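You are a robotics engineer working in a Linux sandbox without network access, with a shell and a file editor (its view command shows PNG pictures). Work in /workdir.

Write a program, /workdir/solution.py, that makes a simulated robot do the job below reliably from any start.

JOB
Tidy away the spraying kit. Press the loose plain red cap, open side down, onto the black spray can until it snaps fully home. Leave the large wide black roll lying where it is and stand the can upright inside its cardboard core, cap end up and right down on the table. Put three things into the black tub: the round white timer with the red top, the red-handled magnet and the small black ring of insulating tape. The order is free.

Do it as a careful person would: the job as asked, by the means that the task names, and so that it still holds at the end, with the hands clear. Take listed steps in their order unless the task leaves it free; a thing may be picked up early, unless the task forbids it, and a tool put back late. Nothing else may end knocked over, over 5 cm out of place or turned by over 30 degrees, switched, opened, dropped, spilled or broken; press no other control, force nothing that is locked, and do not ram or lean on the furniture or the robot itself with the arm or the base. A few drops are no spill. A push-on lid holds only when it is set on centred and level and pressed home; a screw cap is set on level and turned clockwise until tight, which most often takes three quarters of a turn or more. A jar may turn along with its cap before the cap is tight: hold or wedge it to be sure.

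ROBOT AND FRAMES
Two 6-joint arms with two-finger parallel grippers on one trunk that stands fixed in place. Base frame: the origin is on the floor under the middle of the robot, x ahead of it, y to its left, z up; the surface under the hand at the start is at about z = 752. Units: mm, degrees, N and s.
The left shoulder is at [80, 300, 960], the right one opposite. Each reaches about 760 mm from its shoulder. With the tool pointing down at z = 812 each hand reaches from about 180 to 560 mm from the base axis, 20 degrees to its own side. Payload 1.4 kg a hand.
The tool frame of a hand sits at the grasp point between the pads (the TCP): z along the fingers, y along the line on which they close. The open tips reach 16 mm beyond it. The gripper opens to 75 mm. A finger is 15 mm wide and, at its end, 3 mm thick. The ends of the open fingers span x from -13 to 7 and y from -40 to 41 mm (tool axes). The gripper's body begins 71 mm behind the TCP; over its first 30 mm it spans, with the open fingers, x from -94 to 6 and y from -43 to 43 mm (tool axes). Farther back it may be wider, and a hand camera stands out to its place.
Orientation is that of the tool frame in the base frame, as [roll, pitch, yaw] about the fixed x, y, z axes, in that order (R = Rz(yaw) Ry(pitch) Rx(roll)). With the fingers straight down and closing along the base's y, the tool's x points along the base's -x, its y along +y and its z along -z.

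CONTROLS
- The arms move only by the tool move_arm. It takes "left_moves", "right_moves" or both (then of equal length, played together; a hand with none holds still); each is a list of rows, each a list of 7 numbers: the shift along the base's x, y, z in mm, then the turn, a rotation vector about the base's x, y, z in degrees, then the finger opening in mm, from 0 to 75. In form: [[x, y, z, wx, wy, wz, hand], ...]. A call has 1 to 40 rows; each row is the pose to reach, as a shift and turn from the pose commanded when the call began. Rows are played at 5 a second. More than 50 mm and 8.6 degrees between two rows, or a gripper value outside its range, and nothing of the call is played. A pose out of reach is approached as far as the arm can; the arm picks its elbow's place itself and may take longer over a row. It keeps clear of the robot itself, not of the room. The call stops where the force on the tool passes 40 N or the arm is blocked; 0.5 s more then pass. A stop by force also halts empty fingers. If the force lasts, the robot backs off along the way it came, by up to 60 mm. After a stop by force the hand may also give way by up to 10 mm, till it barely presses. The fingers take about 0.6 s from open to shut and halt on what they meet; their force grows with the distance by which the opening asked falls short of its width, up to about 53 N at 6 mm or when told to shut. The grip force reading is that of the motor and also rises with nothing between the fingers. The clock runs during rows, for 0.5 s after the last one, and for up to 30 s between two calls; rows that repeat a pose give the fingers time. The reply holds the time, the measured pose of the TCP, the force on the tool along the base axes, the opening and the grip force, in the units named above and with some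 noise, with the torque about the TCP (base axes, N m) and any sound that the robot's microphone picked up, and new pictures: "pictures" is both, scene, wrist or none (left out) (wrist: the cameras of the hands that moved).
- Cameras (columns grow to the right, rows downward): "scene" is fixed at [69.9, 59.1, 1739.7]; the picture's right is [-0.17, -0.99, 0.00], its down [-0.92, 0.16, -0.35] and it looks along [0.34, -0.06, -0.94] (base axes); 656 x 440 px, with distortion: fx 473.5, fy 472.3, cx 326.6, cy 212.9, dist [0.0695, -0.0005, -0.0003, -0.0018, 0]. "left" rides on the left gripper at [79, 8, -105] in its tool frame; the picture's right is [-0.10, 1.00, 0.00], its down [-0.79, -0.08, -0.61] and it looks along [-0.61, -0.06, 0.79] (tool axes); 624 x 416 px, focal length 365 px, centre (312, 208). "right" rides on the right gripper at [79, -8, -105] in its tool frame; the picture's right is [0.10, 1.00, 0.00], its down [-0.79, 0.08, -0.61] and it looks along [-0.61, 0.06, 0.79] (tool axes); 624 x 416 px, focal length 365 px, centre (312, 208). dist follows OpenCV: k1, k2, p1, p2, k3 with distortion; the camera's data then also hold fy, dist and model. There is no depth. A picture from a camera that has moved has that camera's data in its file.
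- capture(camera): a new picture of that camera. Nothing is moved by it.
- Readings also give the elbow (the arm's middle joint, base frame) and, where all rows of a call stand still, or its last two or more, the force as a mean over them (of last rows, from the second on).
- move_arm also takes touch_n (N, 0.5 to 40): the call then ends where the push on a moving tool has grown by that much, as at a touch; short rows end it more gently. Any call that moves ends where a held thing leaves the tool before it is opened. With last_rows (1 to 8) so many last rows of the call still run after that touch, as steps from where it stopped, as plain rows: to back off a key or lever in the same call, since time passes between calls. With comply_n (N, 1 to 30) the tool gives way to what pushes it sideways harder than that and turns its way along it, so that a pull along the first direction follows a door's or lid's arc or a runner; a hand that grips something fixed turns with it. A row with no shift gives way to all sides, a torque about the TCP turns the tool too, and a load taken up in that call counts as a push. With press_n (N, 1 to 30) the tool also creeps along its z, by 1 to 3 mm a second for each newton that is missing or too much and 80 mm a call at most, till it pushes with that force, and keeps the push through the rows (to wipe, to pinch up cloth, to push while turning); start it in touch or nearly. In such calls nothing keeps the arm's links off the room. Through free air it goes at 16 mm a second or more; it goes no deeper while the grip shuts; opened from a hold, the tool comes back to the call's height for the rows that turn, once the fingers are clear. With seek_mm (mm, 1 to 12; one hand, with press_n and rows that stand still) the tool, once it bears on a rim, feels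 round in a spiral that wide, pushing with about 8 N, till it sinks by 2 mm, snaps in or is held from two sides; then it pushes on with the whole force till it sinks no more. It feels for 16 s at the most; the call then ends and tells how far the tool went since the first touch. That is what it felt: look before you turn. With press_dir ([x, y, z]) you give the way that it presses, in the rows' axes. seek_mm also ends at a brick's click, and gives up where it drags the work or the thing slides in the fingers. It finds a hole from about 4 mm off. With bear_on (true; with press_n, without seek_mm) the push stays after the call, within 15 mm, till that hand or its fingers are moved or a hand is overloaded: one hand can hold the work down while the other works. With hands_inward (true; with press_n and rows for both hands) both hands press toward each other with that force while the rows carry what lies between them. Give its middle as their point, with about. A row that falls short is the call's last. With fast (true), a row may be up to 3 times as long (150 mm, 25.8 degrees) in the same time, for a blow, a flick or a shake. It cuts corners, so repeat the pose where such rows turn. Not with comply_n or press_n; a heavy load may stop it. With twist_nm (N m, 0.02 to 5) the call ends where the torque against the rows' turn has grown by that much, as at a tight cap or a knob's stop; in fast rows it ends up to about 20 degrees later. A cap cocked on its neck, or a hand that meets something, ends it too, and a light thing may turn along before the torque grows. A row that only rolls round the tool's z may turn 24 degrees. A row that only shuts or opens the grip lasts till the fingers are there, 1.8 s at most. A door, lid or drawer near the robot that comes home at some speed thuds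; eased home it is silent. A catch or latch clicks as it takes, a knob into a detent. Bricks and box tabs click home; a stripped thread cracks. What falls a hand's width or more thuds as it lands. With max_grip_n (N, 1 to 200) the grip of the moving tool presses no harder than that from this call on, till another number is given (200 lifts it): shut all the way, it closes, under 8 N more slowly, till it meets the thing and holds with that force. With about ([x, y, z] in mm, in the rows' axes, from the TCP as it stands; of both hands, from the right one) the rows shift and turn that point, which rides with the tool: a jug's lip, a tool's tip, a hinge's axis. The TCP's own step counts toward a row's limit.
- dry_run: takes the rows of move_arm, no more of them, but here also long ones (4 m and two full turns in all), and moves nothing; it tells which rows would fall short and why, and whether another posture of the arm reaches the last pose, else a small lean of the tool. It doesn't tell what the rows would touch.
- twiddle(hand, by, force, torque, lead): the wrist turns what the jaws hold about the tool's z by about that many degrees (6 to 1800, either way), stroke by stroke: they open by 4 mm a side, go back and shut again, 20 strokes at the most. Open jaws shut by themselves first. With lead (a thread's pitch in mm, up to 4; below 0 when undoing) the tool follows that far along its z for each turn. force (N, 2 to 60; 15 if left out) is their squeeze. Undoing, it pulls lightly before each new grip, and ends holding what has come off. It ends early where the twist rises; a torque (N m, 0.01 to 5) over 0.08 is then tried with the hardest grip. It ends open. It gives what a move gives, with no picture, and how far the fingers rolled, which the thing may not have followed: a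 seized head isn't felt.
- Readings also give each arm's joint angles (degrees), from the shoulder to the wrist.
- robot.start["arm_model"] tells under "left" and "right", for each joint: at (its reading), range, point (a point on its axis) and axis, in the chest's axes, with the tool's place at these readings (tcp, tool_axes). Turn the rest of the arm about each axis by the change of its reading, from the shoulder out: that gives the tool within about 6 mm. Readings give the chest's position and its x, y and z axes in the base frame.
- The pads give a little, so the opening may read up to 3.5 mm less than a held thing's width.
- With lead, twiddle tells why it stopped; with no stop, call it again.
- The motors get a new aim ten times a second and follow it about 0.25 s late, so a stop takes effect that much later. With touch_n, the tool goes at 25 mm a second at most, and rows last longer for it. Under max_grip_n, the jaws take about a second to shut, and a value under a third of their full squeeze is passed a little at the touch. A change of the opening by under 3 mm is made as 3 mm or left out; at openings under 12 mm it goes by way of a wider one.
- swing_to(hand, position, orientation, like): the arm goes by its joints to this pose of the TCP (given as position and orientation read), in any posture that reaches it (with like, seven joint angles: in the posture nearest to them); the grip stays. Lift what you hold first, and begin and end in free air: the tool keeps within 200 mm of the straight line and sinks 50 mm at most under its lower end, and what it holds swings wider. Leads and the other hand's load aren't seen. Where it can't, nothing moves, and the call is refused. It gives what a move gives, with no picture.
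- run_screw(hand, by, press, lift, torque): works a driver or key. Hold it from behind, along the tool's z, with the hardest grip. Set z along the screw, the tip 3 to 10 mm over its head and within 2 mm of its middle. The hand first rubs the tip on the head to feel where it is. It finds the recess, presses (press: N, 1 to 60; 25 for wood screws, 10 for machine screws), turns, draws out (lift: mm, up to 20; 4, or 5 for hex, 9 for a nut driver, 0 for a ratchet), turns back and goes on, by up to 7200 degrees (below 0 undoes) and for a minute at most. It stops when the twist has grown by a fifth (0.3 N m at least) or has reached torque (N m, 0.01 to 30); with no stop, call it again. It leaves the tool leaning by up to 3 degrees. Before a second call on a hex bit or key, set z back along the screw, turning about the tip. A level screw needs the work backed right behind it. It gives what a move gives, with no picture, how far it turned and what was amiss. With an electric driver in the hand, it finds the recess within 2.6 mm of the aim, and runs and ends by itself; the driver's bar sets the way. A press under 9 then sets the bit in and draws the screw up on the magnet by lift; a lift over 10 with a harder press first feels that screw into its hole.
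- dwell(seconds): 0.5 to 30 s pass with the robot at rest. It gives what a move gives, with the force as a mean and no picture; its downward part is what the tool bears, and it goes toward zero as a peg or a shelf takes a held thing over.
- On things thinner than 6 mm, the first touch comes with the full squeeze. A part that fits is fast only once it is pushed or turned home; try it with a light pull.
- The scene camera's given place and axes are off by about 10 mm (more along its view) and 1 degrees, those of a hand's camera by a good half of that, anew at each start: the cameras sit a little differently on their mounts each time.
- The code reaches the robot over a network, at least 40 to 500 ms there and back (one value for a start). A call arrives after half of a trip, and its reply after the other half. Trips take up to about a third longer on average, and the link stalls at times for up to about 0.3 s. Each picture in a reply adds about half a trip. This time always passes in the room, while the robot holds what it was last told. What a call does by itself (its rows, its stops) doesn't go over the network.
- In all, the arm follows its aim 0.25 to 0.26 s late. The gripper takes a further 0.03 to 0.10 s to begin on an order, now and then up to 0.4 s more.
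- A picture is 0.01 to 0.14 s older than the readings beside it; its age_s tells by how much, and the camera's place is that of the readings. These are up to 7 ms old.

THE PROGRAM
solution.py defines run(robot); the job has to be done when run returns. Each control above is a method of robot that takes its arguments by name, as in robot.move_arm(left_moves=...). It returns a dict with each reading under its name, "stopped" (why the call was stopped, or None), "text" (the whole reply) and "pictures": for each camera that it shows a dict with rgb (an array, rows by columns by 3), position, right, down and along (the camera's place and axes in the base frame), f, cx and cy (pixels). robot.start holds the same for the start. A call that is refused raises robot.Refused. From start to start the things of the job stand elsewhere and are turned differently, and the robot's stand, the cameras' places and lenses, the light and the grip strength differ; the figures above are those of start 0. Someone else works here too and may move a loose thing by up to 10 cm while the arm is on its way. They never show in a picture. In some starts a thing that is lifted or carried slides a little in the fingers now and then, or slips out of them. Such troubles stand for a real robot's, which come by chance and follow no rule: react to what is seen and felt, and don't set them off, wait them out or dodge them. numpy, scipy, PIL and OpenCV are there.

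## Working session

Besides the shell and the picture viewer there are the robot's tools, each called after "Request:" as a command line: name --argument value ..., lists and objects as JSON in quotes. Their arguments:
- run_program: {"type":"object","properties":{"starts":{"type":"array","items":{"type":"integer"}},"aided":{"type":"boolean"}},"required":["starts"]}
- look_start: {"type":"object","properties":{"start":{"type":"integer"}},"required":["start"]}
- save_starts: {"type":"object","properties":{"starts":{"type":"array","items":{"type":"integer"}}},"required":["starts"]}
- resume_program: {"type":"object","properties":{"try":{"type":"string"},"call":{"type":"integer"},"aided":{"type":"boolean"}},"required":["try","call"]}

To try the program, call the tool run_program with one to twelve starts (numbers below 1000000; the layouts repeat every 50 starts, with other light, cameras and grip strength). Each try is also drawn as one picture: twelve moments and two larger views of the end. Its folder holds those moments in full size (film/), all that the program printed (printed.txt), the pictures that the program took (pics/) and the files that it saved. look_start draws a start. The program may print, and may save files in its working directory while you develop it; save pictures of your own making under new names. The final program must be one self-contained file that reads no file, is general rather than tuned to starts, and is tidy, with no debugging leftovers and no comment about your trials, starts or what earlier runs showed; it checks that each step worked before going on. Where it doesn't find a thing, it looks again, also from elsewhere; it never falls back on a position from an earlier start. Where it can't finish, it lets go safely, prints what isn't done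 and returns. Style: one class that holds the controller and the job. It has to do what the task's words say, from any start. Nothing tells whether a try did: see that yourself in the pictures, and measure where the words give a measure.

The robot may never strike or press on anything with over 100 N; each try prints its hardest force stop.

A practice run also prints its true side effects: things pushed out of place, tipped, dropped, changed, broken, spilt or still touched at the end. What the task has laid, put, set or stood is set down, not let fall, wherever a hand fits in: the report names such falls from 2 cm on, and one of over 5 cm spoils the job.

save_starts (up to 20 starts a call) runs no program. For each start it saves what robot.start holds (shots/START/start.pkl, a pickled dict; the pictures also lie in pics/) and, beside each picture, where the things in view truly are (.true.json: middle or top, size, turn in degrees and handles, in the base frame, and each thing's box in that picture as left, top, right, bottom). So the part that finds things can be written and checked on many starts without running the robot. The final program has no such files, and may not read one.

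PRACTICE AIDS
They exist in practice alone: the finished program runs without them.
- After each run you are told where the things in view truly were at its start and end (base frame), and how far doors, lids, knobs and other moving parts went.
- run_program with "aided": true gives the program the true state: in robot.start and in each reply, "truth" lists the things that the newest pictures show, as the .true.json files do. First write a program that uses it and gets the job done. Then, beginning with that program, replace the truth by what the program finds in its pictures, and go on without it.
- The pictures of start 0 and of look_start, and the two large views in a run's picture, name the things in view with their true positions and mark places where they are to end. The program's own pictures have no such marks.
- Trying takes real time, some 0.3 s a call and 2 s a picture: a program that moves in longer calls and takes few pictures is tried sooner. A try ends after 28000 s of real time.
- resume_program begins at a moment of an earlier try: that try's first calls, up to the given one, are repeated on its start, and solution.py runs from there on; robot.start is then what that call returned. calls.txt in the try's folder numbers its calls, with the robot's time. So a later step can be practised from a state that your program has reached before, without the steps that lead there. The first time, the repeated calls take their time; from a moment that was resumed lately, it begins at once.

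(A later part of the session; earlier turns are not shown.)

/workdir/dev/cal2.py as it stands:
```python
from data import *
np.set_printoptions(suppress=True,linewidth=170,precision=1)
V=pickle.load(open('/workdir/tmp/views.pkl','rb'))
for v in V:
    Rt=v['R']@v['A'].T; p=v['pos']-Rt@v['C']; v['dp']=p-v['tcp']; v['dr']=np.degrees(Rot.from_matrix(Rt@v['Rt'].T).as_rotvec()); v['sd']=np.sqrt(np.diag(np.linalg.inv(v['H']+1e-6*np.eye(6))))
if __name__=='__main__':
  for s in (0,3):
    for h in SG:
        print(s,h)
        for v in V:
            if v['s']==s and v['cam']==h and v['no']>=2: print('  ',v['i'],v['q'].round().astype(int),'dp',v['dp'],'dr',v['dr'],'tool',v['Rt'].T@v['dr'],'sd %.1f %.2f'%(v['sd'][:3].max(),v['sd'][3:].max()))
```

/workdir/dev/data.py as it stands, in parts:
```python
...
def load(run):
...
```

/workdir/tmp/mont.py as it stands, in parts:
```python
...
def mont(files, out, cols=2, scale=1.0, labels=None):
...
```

```bash
cd /workdir; cat dev/vis.py; cat dev/grip.py; cat dev/data.py
```

```text
import cv2
import numpy as np
from scipy.spatial.transform import Rotation as Rot
RED, DARK, LIGHT, ANY, NONE = range(5)

def turn(v):
    return cv2.Rodrigues(np.asarray(v, float))[0]

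class Picture:
    def __init__(s, p):
        s.pos = np.array(p['position'], float)
        u, _, vt = np.linalg.svd(np.array([p['right'], p['down'], p['along']], float).T)
        s.R = u @ vt
        s.f = np.array([p['f'], p.get('fy', p['f'])]); s.c = np.array([p['cx'], p['cy']]) - 0.5
        s.dist = p.get('dist')
        s.rgb = cv2.GaussianBlur(np.asarray(p['rgb'], np.float32), (0, 0), 0.7)
        s.h, s.w = s.rgb.shape[:2]
        s.feat = np.dstack([s.rgb.mean(2), s.rgb[..., 0] - s.rgb[..., 1]])
        s.free = np.ones((s.h, s.w), bool)
    def pixels(s, q):
        xy = q[..., :2] / np.maximum(q[..., 2:], 1e-3)
        if s.dist is not None:
            k1, k2, p1, p2, k3 = s.dist
            x, y = xy[..., 0], xy[..., 1]; r2 = np.minimum(x * x + y * y, 4)
            k = 1 + r2 * (k1 + r2 * (k2 + r2 * k3))
            xy = np.stack([x * k + 2 * p1 * x * y + p2 * (r2 + 2 * x * x), y * k + p1 * (r2 + 2 * y * y) + 2 * p2 * x * y], -1)
        return xy * s.f + s.c
    def project(s, P):
        return s.pixels((P - s.pos) @ s.R)
    def shows(s, uv, m=3):
        u, v = np.round(np.clip(uv, -1e4, 1e4)).astype(int).T
        ok = (u >= m) & (u < s.w - m) & (v >= m) & (v < s.h - m)
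        return ok & s.free[np.clip(v, 0, s.h - 1), np.clip(u, 0, s.w - 1)]
    def normals(s, P, T, S):
        uv = s.project(P); t = s.project(P + 0.1 * T) - uv
        n = np.c_[-t[:, 1], t[:, 0]] / np.maximum(np.linalg.norm(t, axis=1), 1e-9)[:, None]
        side = ((s.project(P + 0.1 * S) - uv) * n).sum(1)
        return uv, n * np.where(side > 0, -1, 1)[:, None]
    def sample(s, img, uv):
        m = uv.reshape(len(uv), -1, 2).astype(np.float32)
        out = cv2.remap(img, m[..., 0], m[..., 1], cv2.INTER_LINEAR, borderMode=cv2.BORDER_REPLICATE)
        return out.reshape(uv.shape[:-1] + img.shape[2:])
    def steps(s, uv, n, kind, reach):
        ts = np.arange(-reach - 2, reach + 3); t = np.c_[-n[:, 1], n[:, 0]]
        pts = uv[:, None, None] + n[:, None, None] * ts[None, :, None, None] + t[:, None, None] * np.array([-1., 0, 1])[None, None, :, None]
        prof = s.sample(s.feat, pts).mean(2)
        g = (prof[:, 2:] - prof[:, :-2]) / 2
        k = kind[:, None]
        g = np.select([k == RED, k == DARK, k == LIGHT], [-g[..., 1], g[..., 0], -g[..., 0]], np.abs(g[..., 0]))
        mid = g[:, 1:-1]; ts = ts[2:-2]
        peak = (mid >= g[:, :-2]) & (mid >= g[:, 2:])
        score = np.where(peak, np.sqrt(np.maximum(mid, 0)), 0) * np.exp(-0.5 * (ts / (0.9 * reach)) ** 2)
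        j = score.argmax(1); i = np.arange(len(uv))
        a, b, c = g[i, j], g[i, j + 1], g[i, j + 2]
        d = ts[j] + np.clip(0.5 * (a - c) / np.minimum(a - 2 * b + c, -1e-6), -0.5, 0.5)
        return d, np.where(score[i, j] > 0, b, 0)
    def best_shift(s, uv, n, kind, reach, step=2):
        f = cv2.GaussianBlur(s.feat, (0, 0), 0.6 * step)
        gx, gy = cv2.Sobel(f, -1, 1, 0, scale=1 / 8), cv2.Sobel(f, -1, 0, 1, scale=1 / 8)
        G = np.concatenate([gx, gy], 2) * s.free[..., None]
        G = np.pad(G, ((1, 1), (1, 1), (0, 0)))
        r = np.arange(-reach, reach + 1, step); sh = np.stack(np.meshgrid(r, r), -1).reshape(-1, 2)
        g = s.sample(G, uv[:, None] + sh[None] + 1)
        along = g[..., :2] * n[:, None, :1] + g[..., 2:] * n[:, None, 1:]
        across = np.abs(g[..., :2] * n[:, None, 1:] - g[..., 2:] * n[:, None, :1])
        k = kind[:, None]
        e = np.select([k == RED, k == DARK, k == LIGHT], [-along[..., 1], along[..., 0], -along[..., 0]], np.abs(along[..., 0]))
        e = np.maximum(e - np.where(k == RED, across[..., 1], across[..., 0]), 0)
        sc = (e / (e + 4)).mean(0)
        return sh[sc.argmax()], sc.max()

class Shape:
    """profile: (r, z, outline kind of the next segment, kind of the ring when both its sides show)"""
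    def __init__(s, profile, core=(0, 0), gap=3.0):
        s.rz = np.array([p[:2] for p in profile], float); s.kind = np.array([p[2] for p in profile]); s.ring = np.array([p[3] for p in profile])
        s.core = np.array(core, float); s.gap = gap
        s.update()
    def update(s):
        s.radius, s.height = s.rz.max(0)
        s.solid = np.zeros((int(s.height * 4) + 3, int(s.radius * 4) + 3), np.uint8)
        poly = np.vstack([s.rz, [[0, s.rz[-1, 1]], [0, s.rz[0, 1]]]]) if s.rz[-1, 1] > 0 else s.rz
        cv2.fillPoly(s.solid, [np.round(poly * 4).astype(np.int32)], 1)
        s.solid[-1] = 0; s.solid[:, -1] = 0
        s.solid = cv2.erode(s.solid, np.ones((7, 7), np.uint8))
        n = 4 * max(4, int(round(np.pi * s.radius / 2 / s.gap))); phi = (np.arange(n) + 0.5) * 2 * np.pi / n
        N = np.c_[np.cos(phi), np.sin(phi)]; C = np.sign(N) * s.core
        s.corner = (C, N)
        for ax in (0, 1):
            m = int(s.core[1 - ax] * 2 / s.gap)
            for sg in (-1, 1):
                if m:
                    c = np.zeros((m, 2)); nn = np.zeros((m, 2)); c[:, ax] = sg * s.core[ax]; nn[:, ax] = sg
                    c[:, 1 - ax] = np.linspace(-1, 1, m) * s.core[1 - ax]
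                    C, N = np.vstack([C, c]), np.vstack([N, nn])
        s.C, s.N = C, N
    def inside(s, P):
        r = np.linalg.norm(np.maximum(np.abs(P[..., :2]) - s.core, 0), axis=-1)
        i = np.clip(P[..., 2] * 4, -1, len(s.solid) - 1).astype(int); j = np.minimum(r * 4, s.solid.shape[1] - 1).astype(int)
        return (s.solid[i, j] > 0) & (P[..., 2] > 0)
    def hides(s, P, eye):
        d = eye - P; L = np.linalg.norm(d, axis=1)[:, None]; d = d / L
        mid = np.array([0, 0, s.height / 2]); span = np.hypot(s.height / 2, s.radius + np.linalg.norm(s.core))
        t0 = ((mid - P) * d).sum(1)[:, None]
        lo, hi = np.maximum(t0 - span, 0.8), np.minimum(t0 + span, L)
        t = lo + np.maximum(hi - lo, 0) * np.linspace(0, 1, 60) ** 1.5
        return s.inside(P[:, None] + d[:, None] * t[..., None]).any(1)
    def points(s, e, rz=None):
        rz = s.rz if rz is None else rz
        i = e['i']; q = rz[i] * (1 - e['f'][:, None]) + rz[np.minimum(i + 1, len(rz) - 1)] * e['f'][:, None]
        return np.c_[e['C'] + e['N'] * q[:, :1], q[:, 1]]
    def edges(s, eye):
        seg = np.diff(s.rz, axis=0); ln = np.linalg.norm(seg, axis=1); seg = seg / ln[:, None]
        def facing(i, C, N):
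            return seg[i, 1] * (((eye[:2] - C) * N).sum(1) - s.rz[i, 0]) - seg[i, 0] * (eye[2] - s.rz[i, 1])
        def up(N, v): return np.c_[N * v[0], np.full(len(N), v[1])]
        out = []
        def add(i, f, C, N, T, S, kind):
            if kind != NONE and len(N): out.append((np.full(len(N), i), np.broadcast_to(f, len(N)), C, N, T, S, np.full(len(N), kind)))
        F = [facing(i, s.C, s.N) > 0 for i in range(len(seg))]; no = np.zeros(len(s.C), bool)
        for i, (r, z) in enumerate(s.rz):
            if r <= 0: continue
            a = F[i - 1] if i else no; b = F[i] if i < len(seg) else no
            thin = np.arange(len(a)) % max(1, int(s.radius / r * 0.7)) == 0 if not s.core.any() else ~no
            for m, k, v in ((a & ~b, s.kind[i - 1], -seg[i - 1]), (b & ~a, s.kind[i], seg[i % len(seg)]), (a & b, s.ring[i], seg[i % len(seg)])):
                m = m & thin; N = s.N[m]
                add(i, 0., s.C[m], N, np.c_[-N[:, 1], N[:, 0], np.zeros(len(N))], up(N, v), k)
        C, N = s.corner
        for i in range(len(seg)):
            if seg[i, 1] <= 0.05 or ln[i] < s.gap / 2: continue
            f = facing(i, C, N); g = np.roll(f, -1)
            for j in np.nonzero(f * g < 0)[0]:
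                k = (j + 1) % len(f)
                if (C[j] != C[k]).any(): continue
                w = f[j] / (f[j] - g[j]); n = N[j] * (1 - w) + N[k] * w; n /= np.linalg.norm(n)
                m = max(1, int(ln[i] / s.gap)); nn = np.tile(n, (m, 1))
                add(i, (np.arange(m) + 0.5) / m, np.tile(C[j], (m, 1)), nn, up(nn, seg[i]), -up(nn, (seg[i, 1], -seg[i, 0])), s.kind[i])
        e = dict(zip(('i', 'f', 'C', 'N', 'T', 'S', 'kind'), map(np.concatenate, zip(*out))))
        e['P'] = s.points(e)
        keep = ~s.hides(e['P'], eye)
        dark = keep & (e['kind'] == DARK)
        if dark.any() and s.core.any(): keep[dark] = ~s.hides(e['P'][dark], 4 * e['P'][dark] - 3 * eye)
        return {k: v[keep] for k, v in e.items()}

SHAPES = {
    'cap': Shape([(32.2, 0, RED, NONE), (32, 47, RED, NONE), (30.9, 49.8, RED, NONE), (28.6, 51, RED, NONE), (0, 51, RED, NONE)]),
    'timer': Shape([(31, 0, NONE, NONE), (31, 34, NONE, NONE), (30.4, 50.1, RED, RED), (27.9, 56.8, RED, NONE), (20, 61, RED, NONE), (0, 62, RED, NONE)]),
    'tape': Shape([(30.7, 0, DARK, NONE), (30.7, 19, DARK, NONE), (20.6, 19, NONE, LIGHT), (18.5, 19, NONE, NONE), (18.5, 0, NONE, NONE)]),
    'roll': Shape([(57.2, 0, DARK, NONE), (57.2, 48, DARK, NONE), (41.2, 48, NONE, LIGHT), (38.1, 48, NONE, NONE), (38.1, 0, NONE, NONE)]),
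    'magnet': Shape([(20.8, 0, ANY, NONE), (20.9, 10, ANY, NONE), (6.4, 12, RED, RED), (6.2, 22, RED, NONE), (11.1, 36, RED, NONE), (12.4, 62, RED, NONE), (8, 71, RED, NONE), (0, 71, RED, NONE)], gap=2),
    'can': Shape([(32.7, 0, ANY, NONE), (32.7, 140.6, ANY, NONE), (31.3, 146.4, ANY, LIGHT), (24.7, 158.7, ANY, NONE), (15.4, 164.4, NONE, NONE), (16, 168, NONE, NONE), (7, 168, ANY, NONE), (6.5, 179, ANY, NONE), (0, 179, ANY, NONE)]),
    'tub': Shape([(9, 0, DARK, NONE), (19, 79.4, DARK, NONE), (21.7, 80.5, DARK, NONE), (21.7, 85, DARK, NONE), (15, 85, NONE, NONE), (6, 3, NONE, NONE), (0, 3, NONE, NONE)], core=(67, 39.5), gap=5),
}
import cv2, numpy as np
from vis import *
FINGER_LINES = [((-1, 1), (6, 40.95, 12), (6, 44.3, -7), (0, -1, 0)), ((-1, 1), (6, 46.75, -15), (6, 58.85, -44), (0, -1, 0)),
    ((-1, 1), (-8.4, 37.2, 13), (-45.9, 39.4, -28), (0, 1, 0)), ((-1, 1), (6, 38.2, 16), (6, 38.7, 16), (0, 0, -1)),
    ((-1,), (6, 60.8, -55), (6, 60.8, -65), (0, -1, 0)), ((1,), (2.5, 60.8, -61.8), (-24, 60.8, -61.8), (0, -1, 0)),
    ((-1,), (6, 25, -62.45), (6, 8, -62.45), (0, 0, -1)), ((0,), (-1.45, 2, -69), (-1.45, 16, -69), (0, 0, -1))]
def box(xs, ys, zs): return [(x, y, z) for x in xs for y in ys for z in zs]
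def gripper_parts(hand, opening):
    parts = []
    for side in (-1, 1):
        pieces = [[(6, 37.5, 16), (6, 40.5, 16), (-7, 37.5, 17), (6, 44.5, -9), (6, 37.5, -9), (-29, 38.3, -9)],
                  [(6, 44.5, -9), (6, 61, -49), (-29, 38.3, -9), (6, 38, -9)] + box((6, -82), (41, 61), (-68 if side < 0 else -62,))]
        if side < 0: pieces.append(box((6, -60), (0, 61), (-62.4, -70))); pieces.append(box((6, -60), (0, 32), (-62.4, -78)))
        parts += [(np.array(p, float) + [0, (opening - 75) / 2, 0]) * [1, side, 1] for p in pieces]
    parts.append(np.array(box((-1, -90), (-43, 43), (-69, -90)), float))
    return [p * [1, 1 if hand == 'right' else -1, 1] for p in parts]
def gripper_mask(pic, hand, opening, pos, R, grow=4):
    m = np.zeros((pic.h, pic.w), np.uint8)
    for p in gripper_parts(hand, opening):
        uv = pic.pixels((p - pos) @ R)
        cv2.fillConvexPoly(m, cv2.convexHull(np.round(np.clip(uv, -3000, 3000)).astype(np.int32)), 1)
    return cv2.dilate(m, np.ones((2 * grow + 1,) * 2, np.uint8)) > 0
import pickle, sys
sys.path.insert(0,'/workdir/dev'); sys.path.insert(0,'/workdir/tmp')
from kin import *
from vis import *
NAMES={'lid':'cap','kitchen timer':'timer','insulating tape':'tape','duct tape':'roll','pick-up magnet':'magnet','spray can':'can','plastic tub':'tub'}
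def load(run):
    log=pickle.load(open(f'/workdir/runs/{run}/log.pkl','rb'))
    first={}
    for n,k,r in log:
        for t in r.get('truth',[]):
            if t['name'] in NAMES: first.setdefault(NAMES[t['name']],t)
    cur=dict(first); last={}; out=[]
    for i,(n,k,r) in enumerate(log):
        last={**last,**r}
        for t in r.get('truth',[]):
            if t['name'] in NAMES: cur[NAMES[t['name']]]=t
        for c,p in r.get('pictures',{}).items():
            v=dict(run=run,i=i,cam=c,pic=p,things={k:(np.array([*t['centre'][:2],750.]),rz(t['yaw']*D)) for k,t in cur.items()},last=last)
            if c!='scene':
                v.update(q=six(last[c+'_joint angles']),tcp=np.array(last[c+'_position']),Rt=rpy(last[c+'_orientation']),open=last[c+'_opening'])
            out.append(v)
    return out
def draw(pic,uv,col=(0,255,0),img=None,s=1):
    if img is None: img=cv2.resize(np.ascontiguousarray(np.clip(255*(pic.rgb[...,::-1]/255)**0.8,0,255).astype(np.uint8)),None,fx=s,fy=s,interpolation=cv2.INTER_CUBIC)
    for u,v in np.clip((uv+0.5)*s-0.5,-1e4,1e4): cv2.circle(img,(int(round(u)),int(round(v))),1 if s>1 else 0,col,-1)
    return img
```

View /workdir/start0/pics/000_scene.png

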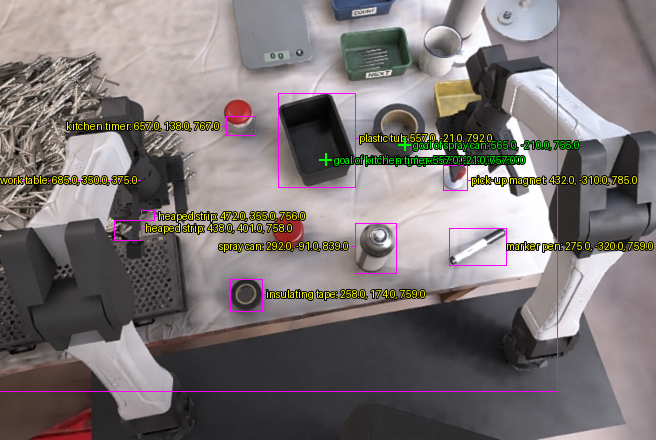

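```bash
cd /workdir; cat dev/cal1.py; echo -------; cat dev/cal3.py; echo -------; cat dev/finger1.py; echo ------; cat dev/servo2.py
```

```text
from data import *
from grip import *
from finger1 import NOM
from mont import mont
np.set_printoptions(suppress=True,linewidth=170,precision=2)
E,Ms=pickle.load(open('/workdir/tmp/finger.pkl','rb'))
def world_edges(pic,things,names=None):
    out=[]
    for k,(p,R) in things.items():
        if names and k not in names: continue
        c=(p+[0,0,SHAPES[k].height/2]-pic.pos)@pic.R
        if c[2]<30 or np.abs(c[:2]).max()>1.6*c[2]+60: continue
        e=SHAPES[k].edges(R.T@(pic.pos-p)); P=e['P']@R.T+p
        g=((P-pic.pos)@pic.R[:,2]>20)&pic.shows(pic.project(P))
        for k2,(p2,R2) in things.items():
            if k2!=k and g.any(): g[g]&=~SHAPES[k2].hides((P[g]-p2)@R2,R2.T@(pic.pos-p2))
        if g.sum()>5:
            e={a:b[g] for a,b in e.items()}; e.update(name=k,W=P[g],TW=e['T']@R.T,SW=e['S']@R.T,p=p,R=R); out.append(e)
    return out
def cat(es,k): return np.concatenate([e[k] for e in es])
def measure(pic,things,reach):
    es=world_edges(pic,things)
    for e in es:
        uv,n=pic.normals(e['W'],e['TW'],e['SW']); d,st=pic.steps(uv,n,e['kind'],reach); e.update(q=uv+n*d[:,None],n=n,d=d,w=np.clip((st-1.5)/6,0,1))
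    return es
def camjac(pic,W,n):
    u0=pic.project(W); J=[]
    for a in range(6):
        dx=np.eye(6)[a]*1e-3; J.append(((pic.pixels((W-pic.pos-dx[:3])@(turn(dx[3:]*D)@pic.R))-u0)*n).sum(1)/1e-3)
    return np.stack(J,1)
def refine(pic,things,reaches):
    for reach in reaches:
        es=measure(pic,things,reach); W,q,n,w=(cat(es,k) for k in('W','q','n','w'))
        for it in range(3):
            r=((pic.project(W)-q)*n).sum(1); J=camjac(pic,W,n); ww=w/(1+(r/(reach/4))**2)
            H=J.T@(J*ww[:,None]); dx=-np.linalg.solve(H+np.diag([.05]*3+[.5]*3),J.T@(ww*r)); pic.pos=pic.pos+dx[:3]; pic.R=turn(dx[3:]*D)@pic.R
    return H,np.mean(np.abs(r[w>0.3])<1.2),len(es),np.median(np.abs(r[w>.3]))
def prep(v,s):
    h=v['cam']; pic=Picture(v['pic']); m=Ms[(s,h)]
    v['C']=NOM[h][0]+m[:3]-[.5,0,0]; v['A']=turn(m[3:]*D)@NOM[h][1]
    pic.free=~gripper_mask(pic,h,v['open'],v['C'],v['A']); pic.pos=v['tcp']+v['Rt']@v['C']; pic.R=v['Rt']@v['A']; v['P']=pic
    return pic
if __name__=='__main__':
    views=[]
    for s,run in ((0,'003_start0'),(3,'004_start3'),(8,'004_start8'),(16,'004_start16')):
        for v in load(run):
            if v['cam']=='scene' or v['open']<74: continue
            pic=prep(v,s); v['s']=s; best=None; p0,R0=pic.pos,pic.R
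            es=world_edges(pic,v['things'])
            if not es: continue
            cands=[]
            for roll in (-4,-2,0,2,4):
                pic.R=R0@rz(roll*D); uv,n=pic.normals(cat(es,'W'),cat(es,'TW'),cat(es,'SW')); k=max(1,len(uv)//200)
                sh,sc=pic.best_shift(uv[::k],n[::k],cat(es,'kind')[::k],54,3); cands.append((sc,pic.R@turn([sh[1]/400,-sh[0]/400,0])))
            pic.R=max(cands,key=lambda c:c[0])[1]
            v['H'],v['inl'],v['no'],v['med']=refine(pic,v['things'],(14,12,10,8,6,4,3,3)); views.append(v)
    print(np.array([v['inl'] for v in views]))
    # joint refinement of the profiles
    good=[v for v in views if v['inl']>0.55 and v['no']>=2]
    off={};n=0
    for k,S in SHAPES.items(): off[k]=n; n+=S.rz.size
    rz0={k:S.rz.copy() for k,S in SHAPES.items()}
    for reach in (5,4,3,3,2,2):
        Hs=np.zeros((n,n)); bs=np.zeros(n)
        for v in good:
            pic=v['P']; v['H'],v['inl'],v['no'],v['med']=refine(pic,v['things'],(reach,)); es=measure(pic,v['things'],reach); Js=[]
            for e in es:
                S=SHAPES[e['name']]; J=np.zeros((len(e['n']),n)); u0=pic.project(e['W'])
                for a in range(S.rz.size):
                    z=S.rz.copy(); z.flat[a]+=.01; J[:,off[e['name']]+a]=((pic.project(S.points(e,z)@e['R'].T+e['p'])-u0)*e['n']).sum(1)/.01
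                Js.append(J)
            Js=np.vstack(Js); Jc=camjac(pic,cat(es,'W'),cat(es,'n')); r=-cat(es,'d'); w=cat(es,'w')/(1+(r/(reach/4))**2)
            A=Js.T@(Js*w[:,None]); Bm=Js.T@(Jc*w[:,None]); Ci=np.linalg.inv(Jc.T@(Jc*w[:,None])+1e-3*np.eye(6))
            Hs+=A-Bm@Ci@Bm.T; bs+=-Js.T@(w*r)+Bm@Ci@(Jc.T@(w*r))
        x=np.concatenate([(S.rz-rz0[k]).ravel() for k,S in SHAPES.items()]); pw=np.concatenate([np.where((rz0[k]==0)|(rz0[k]==rz0[k].max(0))&[False,k!='timer'],1e6,1.).ravel() for k in SHAPES])
        dx=np.linalg.solve(Hs+np.diag(pw),bs-pw*x)
        for k,S in SHAPES.items(): S.rz=S.rz+dx[off[k]:off[k]+S.rz.size].reshape(-1,2); S.rz[rz0[k]==0]=0; S.update()
        print(reach,np.mean([v['med'] for v in good]),np.mean([v['inl'] for v in good]))
    for k,S in SHAPES.items(): print(k,S.rz.round(1).tolist())
    for v in views: v['H'],v['inl'],v['no'],v['med']=refine(v['P'],v['things'],(6,4,3,2))
    pickle.dump([{**{k:v[k] for k in v if k not in('P','pic')},'pos':v['P'].pos,'R':v['P'].R} for v in views],open('/workdir/tmp/views.pkl','wb'))
    ims=[]
    for v in [v for v in views if v['s']==0 and v['i'] in (9,19,45,47,53,57)][:6]:
        es=measure(v['P'],v['things'],3); im=draw(v['P'],v['P'].project(cat(es,'W')),s=1.5); im[cv2.resize(v['P'].free.astype(np.uint8),im.shape[1::-1])==0]//=2; ims.append(im[:450])
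    mont(ims,'/workdir/tmp/m1.png',2)
-------
from cal2 import *
from scipy.optimize import least_squares
np.set_printoptions(suppress=True,linewidth=200,precision=2)
def torques(h,q):
    P,R=frames(h,q); ax=rz(-SG[h]*q[0]*D)@[0,1,0]
    masses=[((P[1]+P[2])/2,1.0),((P[2]+P[3])/2,1.0),(P[3],.4),(P[4],.4),(P[4]+R@[0,0,70],.7)]
    def tq(p0,a,ms): return sum(np.cross(c-p0,[0,0,-9.81e-3*m])@a for c,m in ms)
    a5=rz(-SG[h]*q[0]*D)@ry((q[1]+q[2]+q[3])*D)@[-SG[h],0,0]
    return np.array([0,tq(P[1],ax,masses),tq(P[2],ax,masses[1:]),tq(P[3],ax,masses[3:]),tq(P[4],a5,masses[4:]),0])
names=['q']*6+['bt']*3+['br']*2+['tt']*3+['tr']*3+['k']*4
def pred(h,v,x):
    q=v['q']+x[:6]; q[1:5]+=x[17:21]*v['tau'][1:5]
    p,R=fk(h,q); p0,R0=fk(h,v['q']); b=np.array([60,300*SG[h],960.]); Rb=turn([x[9]*D,x[10]*D,0])
    p=b+Rb@(p+R@x[11:14]-b)+x[6:9]; R=Rb@R@turn(x[14:17]*D)
    Rt=R@R0.T@v['Rt']; p=p-p0+v['tcp']
    return p+Rt@v['C'],Rt@v['A']
for v in V: v['tau']=torques(v['cam'],v['q'])
for label,sig in (('q+bt+k',dict(q=3,bt=20,br=.001,tt=.7,tr=.2,k=1)),('q+tt+k',dict(q=3,bt=.01,br=.001,tt=20,tr=.2,k=1)),('all',dict(q=3,bt=20,br=1,tt=20,tr=1,k=1))):
  print(label)
  for s in (0,3,8,16):
    for h in SG:
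        vs=[v for v in V if v['s']==s and v['cam']==h and v['no']>=2 and v['inl']>.7]
        sg=np.array([sig[n] for n in names])
        def raw(x,v):
            p,R=pred(h,v,x); return np.r_[v['pos']-p,np.degrees(Rot.from_matrix(v['R']@R.T).as_rotvec())]
        Ls=[np.linalg.cholesky(np.linalg.inv(np.linalg.inv(v['H'])*2+np.diag([.3**2]*3+[.07**2]*3))).T for v in vs]
        f=lambda x:np.r_[np.concatenate([L@raw(x,v) for L,v in zip(Ls,vs)]),x/sg]
        o=least_squares(f,np.zeros(21),loss='soft_l1'); r=np.array([raw(o.x,v) for v in vs]); x=o.x
        print(s,h[0],len(vs),'cost %.0f'%o.cost,'res',1.48*np.median(np.abs(r),0),'q',x[:6],'bt',x[6:9].round(1),'br',x[9:11],'tt',x[11:14].round(1),'tr',x[14:17].round(1),'k',x[17:])
print(V[0]['tau'])
-------
from data import *
from scipy.optimize import least_squares
from scipy.sparse import lil_matrix
from mont import mont
# lines: (side: -1,+1, 0 fixed, 2 both mirrored), p0, p1, inward dir ; y given for the +y finger at full opening
def lines(t):
    X=6.5
    return [(2,(X,39.7+t[0],12),(X,42.8+t[1],-7),(0,-1,0)),(2,(X,45+t[2],-15),(X,58+t[3],-44),(0,-1,0)),(2,(-9+t[4],37.5+t[5],13),(-40+t[6],38.5+t[7],-28),(0,1,0)),(2,(X,38.2,16),(X,38.7,16),(0,0,-1)),
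       (-1,(X,60+t[8],-55),(X,60+t[8],-65),(0,-1,0)),(1,(X,60+t[8],-54),(X,60+t[8],-58),(0,-1,0)),(1,(3,60+t[8],-60.5+t[9]),(-24,60+t[8],-60.5+t[9]),(0,-1,0)),(-1,(X,25,-62.4+t[10]),(X,8,-62.4+t[10]),(0,0,-1)),(0,(-.5+t[11],2,-69+t[12]),(-.5+t[11],16,-69+t[12]),(0,0,-1)),(-1,(0,60+t[8],-68.8+t[13]),(-18,60+t[8],-68.8+t[13]),(0,-1,0))]
NT=14
LINES=lines(np.zeros(NT))
def EE(t): return np.array([[l[1],l[2]] for l in lines(t)],float)
B=np.stack([(EE(np.eye(NT)[i])-EE(np.zeros(NT))).ravel() for i in range(NT)],1)
E0=np.array([[l[1],l[2]] for l in LINES],float)
idx=[];fr=[];sd=[]
for i,l in enumerate(LINES):
    n=max(2,int(np.linalg.norm(E0[i,1]-E0[i,0])/2.5))
    for s in ((-1,1) if l[0]==2 else (l[0],)):
        idx+=[i]*n; fr+=list(np.linspace(0,1,n)); sd+=[s]*n
idx=np.array(idx);fr=np.array(fr)[:,None];sd=np.array(sd)
def model(E,h,op):
    P=E[idx,0]*(1-fr)+E[idx,1]*fr; T=(E[idx,1]-E[idx,0]); T=T/np.linalg.norm(T,axis=1)[:,None]; S=np.array([l[3] for l in LINES],float)[idx]
    P[:,1]+=np.where(sd!=0,(op-75)/2,0); m=np.ones_like(P); m[:,1]=np.where(sd!=0,sd,1)*(1 if h=='right' else -1)
    return P*m,T*m,S*m
NOM={h:(np.array([78.5,6.3 if h=='left' else -8.4,-104.9]),np.array([[-.098*g,.995,0],[-.787,-.077*g,-.612],[-.609,-.060*g,.791]]).T) for h,g in SG.items()}
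for h in NOM: u,_,vt=np.linalg.svd(NOM[h][1]); NOM[h]=(NOM[h][0],u@vt)
if __name__=='__main__':
    sets={}
    for s in range(40):
        d=pickle.load(open(f'/workdir/shots/{s}/start.pkl','rb'))
        for h in SG: sets[(s,h)]=[(Picture(d['pictures'][h]),75.)]
    for s,run in ((0,'003_start0'),(3,'004_start3'),(8,'004_start8'),(16,'004_start16')):
        for v in load(run):
            if v['cam']!='scene' and (v['open']<74 or v['i']%3==0): sets[(s,v['cam'])].append((Picture(v['pic']),v['open']))
    keys=list(sets); M=np.zeros((len(keys),6)); E=E0.copy()
    def setcam(pic,h,m): pic.pos=NOM[h][0]+m[:3]; pic.R=turn(m[3:]*D)@NOM[h][1]
    for k,(s,h) in enumerate(keys):
        pic,op=sets[(s,h)][0]; setcam(pic,h,M[k]); P,T,S=model(E,h,op); uv,n=pic.normals(P,T,S)
        best=None
        for dz in (-8,-4,0,4,8):
            pic.pos=NOM[h][0]+NOM[h][1][:,2]*dz; uv,n=pic.normals(P,T,S); near=P[:,2]>-70
            sh,sc=pic.best_shift(uv[near],n[near],np.full(near.sum(),DARK),40,2)
            if best is None or sc>best[0]: best=(sc,NOM[h][1]@[-sh[0]/3.1,-sh[1]/3.1,dz])
        M[k,:3]=best[1]
    for reach in (14,12,10,8,6,4,3,3,3):
        obs=[]; bad=set()
        for k,(s,h) in enumerate(keys):
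            for pic,op in sets[(s,h)]:
                setcam(pic,h,M[k]); P,T,S=model(E,h,op); uv,n=pic.normals(P,T,S); d,st=pic.steps(uv,n,np.full(len(P),DARK),reach)
                g=(st>6)&pic.shows(uv)
                if reach<5 and np.mean((np.abs(d)<1)[g])<0.7: g[:]=False; bad.add(keys[k]); continue
                if op<70: g&=idx!=8
                if op<20: g&=(idx!=2)
                if op<60: g&=(idx!=7)&(idx!=6)&(idx!=5)
                obs.append((k,h,op,g,(uv+n*d[:,None])[g],n[g],pic))
        nE=E.size
        def res1(o,E,m):
            k,h,op,g,q,n,pic=o; setcam(pic,h,m); return ((pic.project(model(E,h,op)[0][g])-q)*n).sum(1)
        for it in range(4):
            H=np.zeros((nE+M.size,)*2); b=np.zeros(nE+M.size); allr=[]
            for o in obs:
                k=o[0]; r=res1(o,E,M[k]); J=np.zeros((len(r),nE+6))
                setcam(o[6],o[1],M[k]); P=model(E,o[1],o[2])[0][o[3]]; u0=o[6].project(P)
                G=np.stack([((o[6].project(P+np.eye(3)[a]*.01)-u0)*o[5]).sum(1)/.01 for a in range(3)],1)
                G[:,1]*=(np.where(sd!=0,sd,1)*(1 if o[1]=='right' else -1))[o[3]]
                ii=idx[o[3]]; ff=fr[o[3],0]
                for a in range(3):
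                    J[np.arange(len(r)),ii*6+a]=G[:,a]*(1-ff); J[np.arange(len(r)),ii*6+3+a]=G[:,a]*ff
                for a in range(6): J[:,nE+a]=(res1(o,E,M[k]+np.eye(6)[a]*.01)-r)/.01
                w=1/(1+(r/(reach/5))**2)/0.7**2; ix=np.r_[np.arange(nE),nE+6*k+np.arange(6)]
                H[np.ix_(ix,ix)]+=J.T@(J*w[:,None]); b[ix]-=J.T@(w*r); allr.append(r)
            pw=np.r_[np.full(nE,1/5.**2),np.tile([1/4.**2]*3+[1/.7**2]*3,len(keys))]
            x=np.r_[(E-E0).ravel(),M.ravel()]; H+=np.diag(pw); b-=pw*x
            Z=np.zeros((len(b),NT+M.size)); Z[:nE,:NT]=B; Z[nE:,NT:]=np.eye(M.size); dx=Z@np.linalg.solve(Z.T@H@Z,Z.T@b); E+=dx[:nE].reshape(E.shape); M+=dx[nE:].reshape(M.shape)
        print(reach,bad,np.median(np.abs(np.concatenate(allr))))
    np.set_printoptions(suppress=True,linewidth=150)
    print(E.reshape(-1,6).round(2)); 
    for h in SG:
        m=M[[k for k,key in enumerate(keys) if key[1]==h and key not in bad]]; print(h,m.mean(0).round(2),m.std(0).round(2),np.abs(m).max(0).round(1))
    pickle.dump((E,dict(zip(keys,M))),open('/workdir/tmp/finger.pkl','wb'))
    ims=[]
    for key in [(0,'left'),(3,'right'),(7,'left'),(21,'left')]:
        pic,op=sets[key][0]; setcam(pic,key[1],M[keys.index(key)]); ims.append(draw(pic,pic.project(model(E,key[1],op)[0])))
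    mont(ims,'/workdir/tmp/m1.png',2)
------
from data import *
np.set_printoptions(suppress=True,linewidth=200,precision=2)
def jac(h,q):
    p,R=fk(h,q); J=np.zeros((6,6))
    for j in range(6):
        p2,R2=fk(h,q+np.eye(6)[j]*.01); J[:3,j]=(p2-p)/1000/(.01*D); J[3:,j]=Rot.from_matrix(R2@R.T).as_rotvec()/(.01*D)
    return J
for run in ('003_start0','004_start3','004_start8','004_start16'):
  for h in SG:
    log=pickle.load(open(f'/workdir/runs/{run}/log.pkl','rb')); r0=log[0][2]
    p,R=np.array(r0[h+'_position']),rpy(r0[h+'_orientation']); E=[];T=[];Q=[]
    for n,k,r in log[1:]:
        if h+'_moves' in k and n=='move_arm':
            rows=np.array(k[h+'_moves']); p=p+rows[-1,:3]; R=turn(rows[-1,3:6]*D)@R; qc=ik(h,p,R); qm=ik(h,r[h+'_position'],rpy(r[h+'_orientation']))
            if not ok(qc,0): continue
            E.append(qc-qm); T.append(-jac(h,qm).T@np.r_[r[h+'_wrist_force'],r[h+'_moment']]); Q.append(qm)
    E=np.array(E);T=np.array(T)
    c=[np.polyfit(E[:,j],T[:,j],1) for j in range(6)]
    print(run,h,'Nm/deg',np.array([a[0] for a in c]),'off',np.array([a[1] for a in c]),'res',np.array([np.std(T[:,j]-np.polyval(c[j],E[:,j])) for j in range(6)]),'|e|90',np.percentile(np.abs(E-np.median(E,0)),85,axis=0))
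```

```bash
cd /workdir; cat dev/e2.py; cat tmp/truth.py tmp/mont.py tmp/zoom.py; cat runs/004_start3/calls.txt | head -30; python -c "
import pickle
l=pickle.load(open('runs/004_start3/log.pkl','rb'))
for n,k,r in l[1:4]:
    print(n,r['text'])
"
```

```text
def run(robot):
    d=Dev(robot)
    rng=np.random.default_rng(int(robot.start['left_position'][0]*10))
    T={}
    def upd():
        for t in d.last['truth']:
            if 'size' in t and 'strip' not in t['name'] and t['name']!='work table': T[t['name']]=t
    def cloud(p,R):
        pts=[(x,y,z) for x in(-10,7) for y in(-42,0,42) for z in (16,-20)]+[(x,y,z) for x in (-94,-45,6) for y in (-65,-30,0,30,65) for z in(-65,-100)]+[(79,0,-105),(40,0,-105),(95,0,-105),(-44,0,-166),(-44,0,-240)]
        return p+np.array(pts)@R.T
    def clear(p,R):
        P=cloud(p,R); m=P[:,2].min()-750
        for t in T.values():
            r=np.hypot(*t['size'][:2])/2 if 'tub' in t['name'] or 'pen' in t['name'] else t['size'][0]/2
            top=t['foot_top_z'][1]+(30 if 'timer' in t['name'] else 0)
            m=min(m,np.hypot(np.maximum(np.hypot(*(P[:,:2]-t['centre'][:2]).T)-r,0),np.maximum(P[:,2]-top,0)).min())
        return m
    def seen(h,p,R):
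        c=p+R@[78.5,7*SG[h],-105]; A=R@np.array([[0,1,0],[-.79,0,-.61],[-.61,0,.79]]).T
        n=0
        for k in ('lid','duct tape','kitchen timer','insulating tape','pick-up magnet'):
            if k in T:
                q=A.T@(np.array(T[k]['centre'])-c); u,v=312+365*q[:2]/q[2]
                if q[2]>0 and 40<u<584 and 30<v<300 and (v<140 or 250<u<380): n+=1
        return n
    try:
        upd()
        for h in ('left','right'):
            p,R=d.pose(h); d.goto(h,[p[0]-40,p[1],1020],toolR(0,15))
            p=[330,100*SG[h],1030]; d.goto(h,p,toolR(d.az(h,p),10),pictures='wrist'); upd()
            p=[450,100*SG[h],1030]; d.goto(h,p,toolR(d.az(h,p),20),pictures='wrist'); upd()
            p=[400,220*SG[h],1020]; d.goto(h,p,toolR(d.az(h,p),15),pictures='wrist'); upd()
            for o in (50,25,0): d.shift(h,[0,0,0],op=o,hold=3,pictures='wrist')
            d.shift(h,[0,0,0],op=75,hold=3)
            n=0
            for it in range(200000):
                p=np.array([rng.uniform(200,650),rng.uniform(-250,230) if h=='left' else rng.uniform(-380,200),rng.uniform(790,1020)])
                R=rz(rng.normal(0,15)*D)@toolR(d.az(h,p),rng.uniform(-15,50),rng.normal(0,15))
                if not ok(ik(h,p,R),6) or seen(h,p,R)<(2 if it<100000 else 1): continue
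                if min(clear(p+[0,0,z],R) for z in np.arange(0,1030-p[2],25))<35: continue
                up=np.array([p[0],p[1],1020])
                if not ok(ik(h,up,R),1) or clear(up,R)<60: continue
                if n%2==0 and p[2]>900: continue
                d.goto(h,up,R); d.goto(h,p,R,hold=2,pictures='wrist'); upd()
                if n%4==0:
                    d.shift(h,[0,0,-10]); d.shift(h,[0,0,10],hold=2,pictures='wrist')
                d.goto(h,up,R)
                n+=1
                if n==10: break
            d.call('capture',camera='scene')
            d.goto(h,[300,300*SG[h],1020],toolR(0,15))
    finally:
        d.save()
import json,sys
def truth(s):
    seen={}
    for c in ['scene','left','right']:
        for t in json.load(open(f'/workdir/shots/{s}/pics/000_{c}.true.json'))['things']:
            if t['name']!='heaped strip': seen[t['name']]=t
    return seen
if __name__=='__main__':
  sizes={}
  for s in range(int(sys.argv[1]),int(sys.argv[2])):
    seen=truth(s)
    out=[]
    for n,t in sorted(seen.items()):
        if 'size' in t:
            sizes.setdefault(n,set()).add(tuple(t['size'])+tuple(t['foot_top_z']))
            out.append(f"{n.split()[-1] if n!='duct tape' else 'DUCT'}:{[int(v) for v in t['centre'][:2]]}"+(f"y{t['yaw']:.0f}" if 'tub' in n or 'table' in n else ''))
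        elif t['name']!='dial': out.append(str(t))
    print(s,' '.join(out))
  print(sizes)
import sys, cv2, numpy as np
def mont(files, out, cols=2, scale=1.0, labels=None):
    ims=[cv2.imread(f) if isinstance(f,str) else f for f in files]
    h=max(i.shape[0] for i in ims); w=max(i.shape[1] for i in ims)
    rows=(len(ims)+cols-1)//cols
    M=np.zeros((rows*h,cols*w,3),np.uint8)
    for k,i in enumerate(ims):
        i=i.copy()
        lab=labels[k] if labels else (files[k][-28:] if isinstance(files[k],str) else '')
        cv2.putText(i,lab,(4,14),cv2.FONT_HERSHEY_SIMPLEX,0.45,(0,255,255),1)
        M[(k//cols)*h:(k//cols)*h+i.shape[0],(k%cols)*w:(k%cols)*w+i.shape[1]]=i
    if scale!=1: M=cv2.resize(M,None,fx=scale,fy=scale,interpolation=cv2.INTER_AREA if scale<1 else cv2.INTER_CUBIC)
    cv2.imwrite(out,M)
if __name__=='__main__':
    mont(sys.argv[4:],sys.argv[1],int(sys.argv[2]),float(sys.argv[3]))
import cv2, numpy as np
def zoom(f,x0,y0,x1,y1,s,g=0.6,grid=20):
    im=cv2.imread(f) if isinstance(f,str) else f
    im=im[y0:y1,x0:x1]; im=(255*(im/255.)**g).astype(np.uint8)
    im=cv2.resize(im,None,fx=s,fy=s,interpolation=cv2.INTER_CUBIC)
    if grid:
        for x in range(-(-x0//grid)*grid,x1,grid):
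            X=int((x-x0+.5)*s); cv2.line(im,(X,0),(X,8),(0,255,0),1); cv2.putText(im,str(x),(X-12,20),0,0.35,(0,160,0),1)
            for y in range(-(-y0//grid)*grid,y1,grid): cv2.circle(im,(X,int((y-y0+.5)*s)),1,(0,255,0),-1)
        for y in range(-(-y0//grid)*grid,y1,grid):
            Y=int((y-y0+.5)*s); cv2.putText(im,str(y),(0,Y+4),0,0.35,(0,160,0),1)
    return im
1 1.4 s move_arm
2 3.4 s move_arm
3 4.8 s move_arm
4 6.3 s move_arm
5 7.9 s move_arm
6 9.6 s move_arm
7 11.2 s move_arm
8 13.1 s move_arm
9 15.3 s move_arm
10 17.1 s move_arm
11 18.0 s move_arm
12 19.1 s move_arm
13 20.6 s move_arm
14 22.4 s move_arm
15 24.0 s move_arm
16 25.3 s move_arm
17 26.9 s move_arm
18 28.7 s move_arm
19 30.3 s move_arm
20 32.1 s move_arm
21 33.5 s move_arm
22 34.6 s move_arm
23 37.6 s move_arm
24 39.4 s move_arm
25 40.2 s move_arm
26 41.5 s move_arm
27 42.9 s move_arm
28 45.3 s move_arm
29 46.7 s move_arm
30 47.5 s move_arm
move_arm clock: 1.4
left_position: [357.2, 300.2, 1017.2]
left_orientation: [179.9, 14.3, 179.9]
left_wrist_force: [5.2, -1.5, 1.8]
left_moment: [0.01, 0.09, 0.04]
left_opening: 75.0
left_grasp_force: 0.1
left_joint angles: [0.0, 2.4, 0.0, 92.9, 70.4, 90.1, -0.1]
left_elbow: [91.1, 300.2, 1223.8]
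right_position: [397.1, -301.0, 884.4]
right_orientation: [179.7, 0.0, 179.9]
right_wrist_force: [0.0, -1.1, -0.2]
right_moment: [0.01, -0.02, 0.0]
right_opening: 75.0
right_grasp_force: 0.1
right_joint angles: [-0.3, 26.8, 0.0, 93.3, 59.9, 89.7, -0.2]
right_elbow: [198.8, -301.0, 1195.8]
left joints allow a turn about the tool's z of: [120.0, -120.0]
chest position: [0.1, -0.1, 959.9]
chest axes: [[1.0, 0.0, 0.0], [0.0, 1.0, 0.0], [0.0, 0.0, 1.0]]
move_arm clock: 3.4
left_position: [329.2, 100.6, 1033.1]
left_orientation: [-180.0, 11.1, 144.0]
left_wrist_force: [0.8, -0.7, -0.2]
left_moment: [-0.02, -0.01, 0.04]
left_opening: 75.0
left_grasp_force: 0.1
left_joint angles: [36.5, 14.8, 0.0, 74.7, 79.4, 90.1, 0.5]
left_elbow: [130.2, 248.1, 1215.0]
right_position: [397.1, -301.2, 884.4]
right_orientation: [179.7, 0.0, 179.9]
right_wrist_force: [-0.5, 0.6, 0.3]
right_moment: [0.03, 0.01, 0.02]
right_opening: 75.0
right_grasp_force: 0.0
right_joint angles: [-0.3, 26.8, 0.0, 93.3, 59.9, 89.7, -0.2]
right_elbow: [198.8, -301.0, 1195.8]
left joints allow a turn about the tool's z of: [120.0, -120.0]
chest position: [0.1, -0.1, 959.9]
chest axes: [[1.0, 0.0, 0.0], [0.0, 1.0, 0.0], [0.0, 0.0, 1.0]]
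move_arm clock: 4.8
left_position: [450.8, 98.1, 1031.7]
left_orientation: [179.7, 20.2, 151.9]
left_wrist_force: [-8.8, 4.5, -5.8]
left_moment: [0.07, -0.1, 0.07]
left_opening: 75.0
left_grasp_force: 0.1
left_joint angles: [27.4, 32.7, 0.0, 50.1, 77.0, 90.0, -0.7]
left_elbow: [203.9, 225.0, 1182.1]
right_position: [397.1, -301.1, 884.4]
right_orientation: [179.7, 0.0, 179.9]
right_wrist_force: [0.0, 0.3, -0.5]
right_moment: [-0.05, 0.03, -0.06]
right_opening: 75.0
right_grasp_force: 0.0
right_joint angles: [-0.3, 26.8, 0.0, 93.3, 59.9, 89.7, -0.2]
right_elbow: [198.8, -301.0, 1195.8]
left joints allow a turn about the tool's z of: [120.0, -120.0]
chest position: [0.1, -0.1, 959.9]
chest axes: [[1.0, 0.0, 0.0], [0.0, 1.0, 0.0], [0.0, 0.0, 1.0]]
```

```bash
cd /workdir; python -c "
import sys; sys.path.insert(0,'tmp')
from mont import mont
mont([f'shots/{s}/pics/000_scene.png' for s in (1,2,5,9,12,38)],'tmp/m1.png',2,1.0)
"; python tmp/truth.py 0 40 | cut -c1-260
```

```text
0 tape:[258, 174] timer:[657, 138] pen:[275, -320] magnet:[432, -310] tub:[557, -21]y8 can:[292, -91] table:[685, 350]y-90
1 tape:[419, 171] timer:[643, 84] pen:[375, -320] magnet:[449, -401] tub:[791, 82]y-67 can:[532, -108] table:[785, 350]y-90
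2 tape:[384, 180] timer:[609, 158] pen:[325, -320] magnet:[415, -170] tub:[631, -22]y-56 can:[328, -163] table:[735, 350]y-90
3 DUCT:[461, -189] tape:[408, 218] timer:[708, 174] lid:[420, 120] pen:[325, -270] magnet:[339, -160] tub:[648, -5]y-119 can:[420, -70] table:[735, 400]y-90
4 tape:[533, 200] timer:[720, 163] pen:[375, -320] magnet:[477, -384] tub:[766, 12]y179 can:[537, -134] table:[785, 350]y-90
5 DUCT:[386, -513] tape:[521, -112] timer:[576, -223] lid:[417, -177] magnet:[136, -454] tub:[467, -334]y18 strip:[494, -616] can:[253, -201] table:[838, -202]y-135
6 tape:[521, 196] timer:[617, 120] pen:[375, -320] magnet:[596, -373] tub:[778, 45]y-128 can:[516, -37] table:[785, 350]y-90
7 tape:[405, 257] timer:[644, 217] lid:[420, 120] pen:[325, -270] magnet:[541, -229] tub:[703, 52]y170 can:[510, -52] table:[735, 400]y-90
8 DUCT:[499, -258] tape:[333, 232] timer:[514, 140] lid:[420, 120] pen:[325, -270] magnet:[308, -146] tub:[624, -58]y117 can:[392, -2] table:[735, 400]y-90
9 tape:[474, 275] timer:[550, 170] lid:[470, 170] pen:[375, -220] magnet:[487, -246] tub:[689, 147]y79 can:[339, 84] table:[785, 450]y-90
10 tape:[356, 214] timer:[690, 217] lid:[470, 120] pen:[375, -270] magnet:[456, -175] tub:[581, 47]y-87 can:[347, -98] table:[785, 400]y-90
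11 tape:[486, 318] timer:[590, 247] lid:[420, 170] pen:[325, -220] magnet:[412, -196] tub:[686, 83]y-17 can:[318, 84] table:[735, 450]y-90
12 tape:[412, 265] timer:[664, 224] lid:[470, 120] pen:[375, -270] magnet:[565, -193] tub:[618, 78]y-108 can:[489, -145] table:[785, 400]y-90
13 tape:[421, 225] timer:[631, 179] pen:[325, -320] magnet:[463, -352] tub:[574, 14]y-36 can:[431, -161] table:[735, 350]y-90
14 tape:[421, 267] timer:[543, 208] pen:[275, -270] magnet:[432, -325] tub:[675, 78]y172 can:[348, -40] table:[685, 400]y-90
15 tape:[344, 215] timer:[581, 184] pen:[325, -320] magnet:[511, -209] tub:[583, 3]y-159 can:[343, -186] table:[735, 350]y-90
16 DUCT:[484, -123] tape:[529, 258] timer:[718, 203] lid:[420, 120] pen:[325, -270] magnet:[427, -281] tub:[568, 68]y126 can:[311, -84] table:[735, 400]y-90
17 tape:[406, 323] timer:[659, 243] lid:[470, 170] pen:[375, -220] magnet:[490, -265] tub:[631, 74]y-179 can:[401, 4] table:[785, 450]y-90
18 DUCT:[460, -230] tape:[315, 193] timer:[485, 192] pen:[325, -320] magnet:[496, -351] tub:[699, 12]y10 can:[354, -105] table:[735, 350]y-90
19 tape:[507, 237] timer:[596, 228] lid:[470, 120] pen:[375, -270] magnet:[510, -108] tub:[689, 79]y84 can:[420, -91] table:[785, 400]y-90
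20 tape:[439, 193] timer:[641, 163] pen:[325, -320] magnet:[528, -226] tub:[654, -22]y128 can:[324, -158] table:[735, 350]y-90
21 tape:[369, 270] timer:[578, 242] lid:[470, 120] pen:[375, -270] magnet:[486, -131] tub:[630, 41]y79 can:[361, -66] table:[785, 400]y-90
22 tape:[493, 213] timer:[691, 153] pen:[375, -320] magnet:[442, -386] tub:[638, 30]y178 can:[497, -157] table:[785, 350]y-90
23 DUCT:[569, -37] tape:[616, 249] timer:[756, 324] lid:[520, 220] pen:[425, -170] magnet:[573, -268] tub:[746, 125]y-84 can:[384, 32] table:[835, 500]y-90
24 DUCT:[457, -288] tape:[265, 209] timer:[503, 189] pen:[275, -320] magnet:[344, -401] tub:[557, 4]y12 can:[303, -122] table:[685, 350]y-90
25 DUCT:[472, -326] tape:[406, 199] timer:[561, 164] pen:[275, -320] magnet:[361, -362] tub:[640, 3]y-109 can:[375, -156] table:[685, 350]y-90
26 tape:[330, 136] timer:[560, 138] pen:[325, -320] magnet:[470, -233] tub:[713, 52]y30 can:[363, -142] table:[735, 350]y-90
27 tape:[482, 320] timer:[685, 290] lid:[420, 170] pen:[325, -220] magnet:[485, -188] tub:[651, 96]y-57 can:[476, 39] table:[735, 450]y-90
28 DUCT:[271, -497] tape:[420, -120] timer:[569, -228] lid:[346, -177] magnet:[100, -569] tub:[429, -373]y13 can:[236, -194] table:[767, -202]y-135
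29 DUCT:[508, -243] tape:[416, 195] timer:[537, 177] pen:[325, -320] magnet:[431, -394] tub:[660, 89]y-81 can:[399, -190] table:[735, 350]y-90
30 tape:[496, 245] timer:[657, 240] lid:[470, 120] pen:[375, -270] magnet:[483, -191] tub:[722, 1]y101 can:[435, -74] table:[785, 400]y-90
31 tape:[418, 228] timer:[645, 168] lid:[470, 120] pen:[375, -270] magnet:[524, -205] tub:[627, -22]y2 can:[437, -10] table:[785, 400]y-90
32 tape:[466, 181] timer:[565, 134] pen:[375, -320] magnet:[574, -354] tub:[769, 96]y-81 can:[442, -172] table:[785, 350]y-90
33 DUCT:[672, -147] tape:[529, 315] timer:[689, 298] lid:[570, 170] pen:[475, -220] magnet:[606, -276] tub:[723, 71]y-27 can:[441, -39] table:[885, 450]y-90
34 DUCT:[515, -150] tape:[540, 265] timer:[550, 120] lid:[470, 120] pen:[375, -270] magnet:[508, -329] tub:[741, 56]y140 can:[331, -59] table:[785, 400]y-90
35 DUCT:[503, -206] tape:[317, 185] timer:[644, 170] pen:[325, -320] magnet:[433, -323] tub:[729, -8]y170 can:[453, -28] table:[735, 350]y-90
36 tape:[339, 110] timer:[707, 106] pen:[325, -370] magnet:[492, -243] tub:[736, -54]y-91 can:[336, -95] table:[735, 300]y-90
37 tape:[339, 305] timer:[552, 341] lid:[420, 220] pen:[325, -170] magnet:[503, -235] tub:[748, 160]y81 can:[317, 115] table:[735, 500]y-90
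38 DUCT:[552, 323] tape:[228, 525] timer:[408, 675] lid:[247, 417] pen:[456, 74] magnet:[456, 176] tub:[472, 485]y-29 tub:[732, 258]y-49 can:[300, 181] tub:[721, 509]y-47 table:[272, 838]y-45
39 tape:[387, 155] timer:[493, 196] pen:[375, -320] magnet:[524, -182] tub:[699, 22]y-66 can:[388, -53] table:[785, 350]y-90
{'insulating tape': {(62.0, 62.0, 19.0, 750.0, 769.0)}, 'kitchen timer': {(62.0, 62.0, 34.0, 750.0, 784.0)}, 'marker pen': {(135.0, 20.0, 18.0, 750.0, 768.0)}, 'pick-up magnet': {(42.0, 42.0, 71.0, 750.0, 821.0)}, 'plastic tub': {(170.0, 115.0, 85.0, 750.0, 83
```

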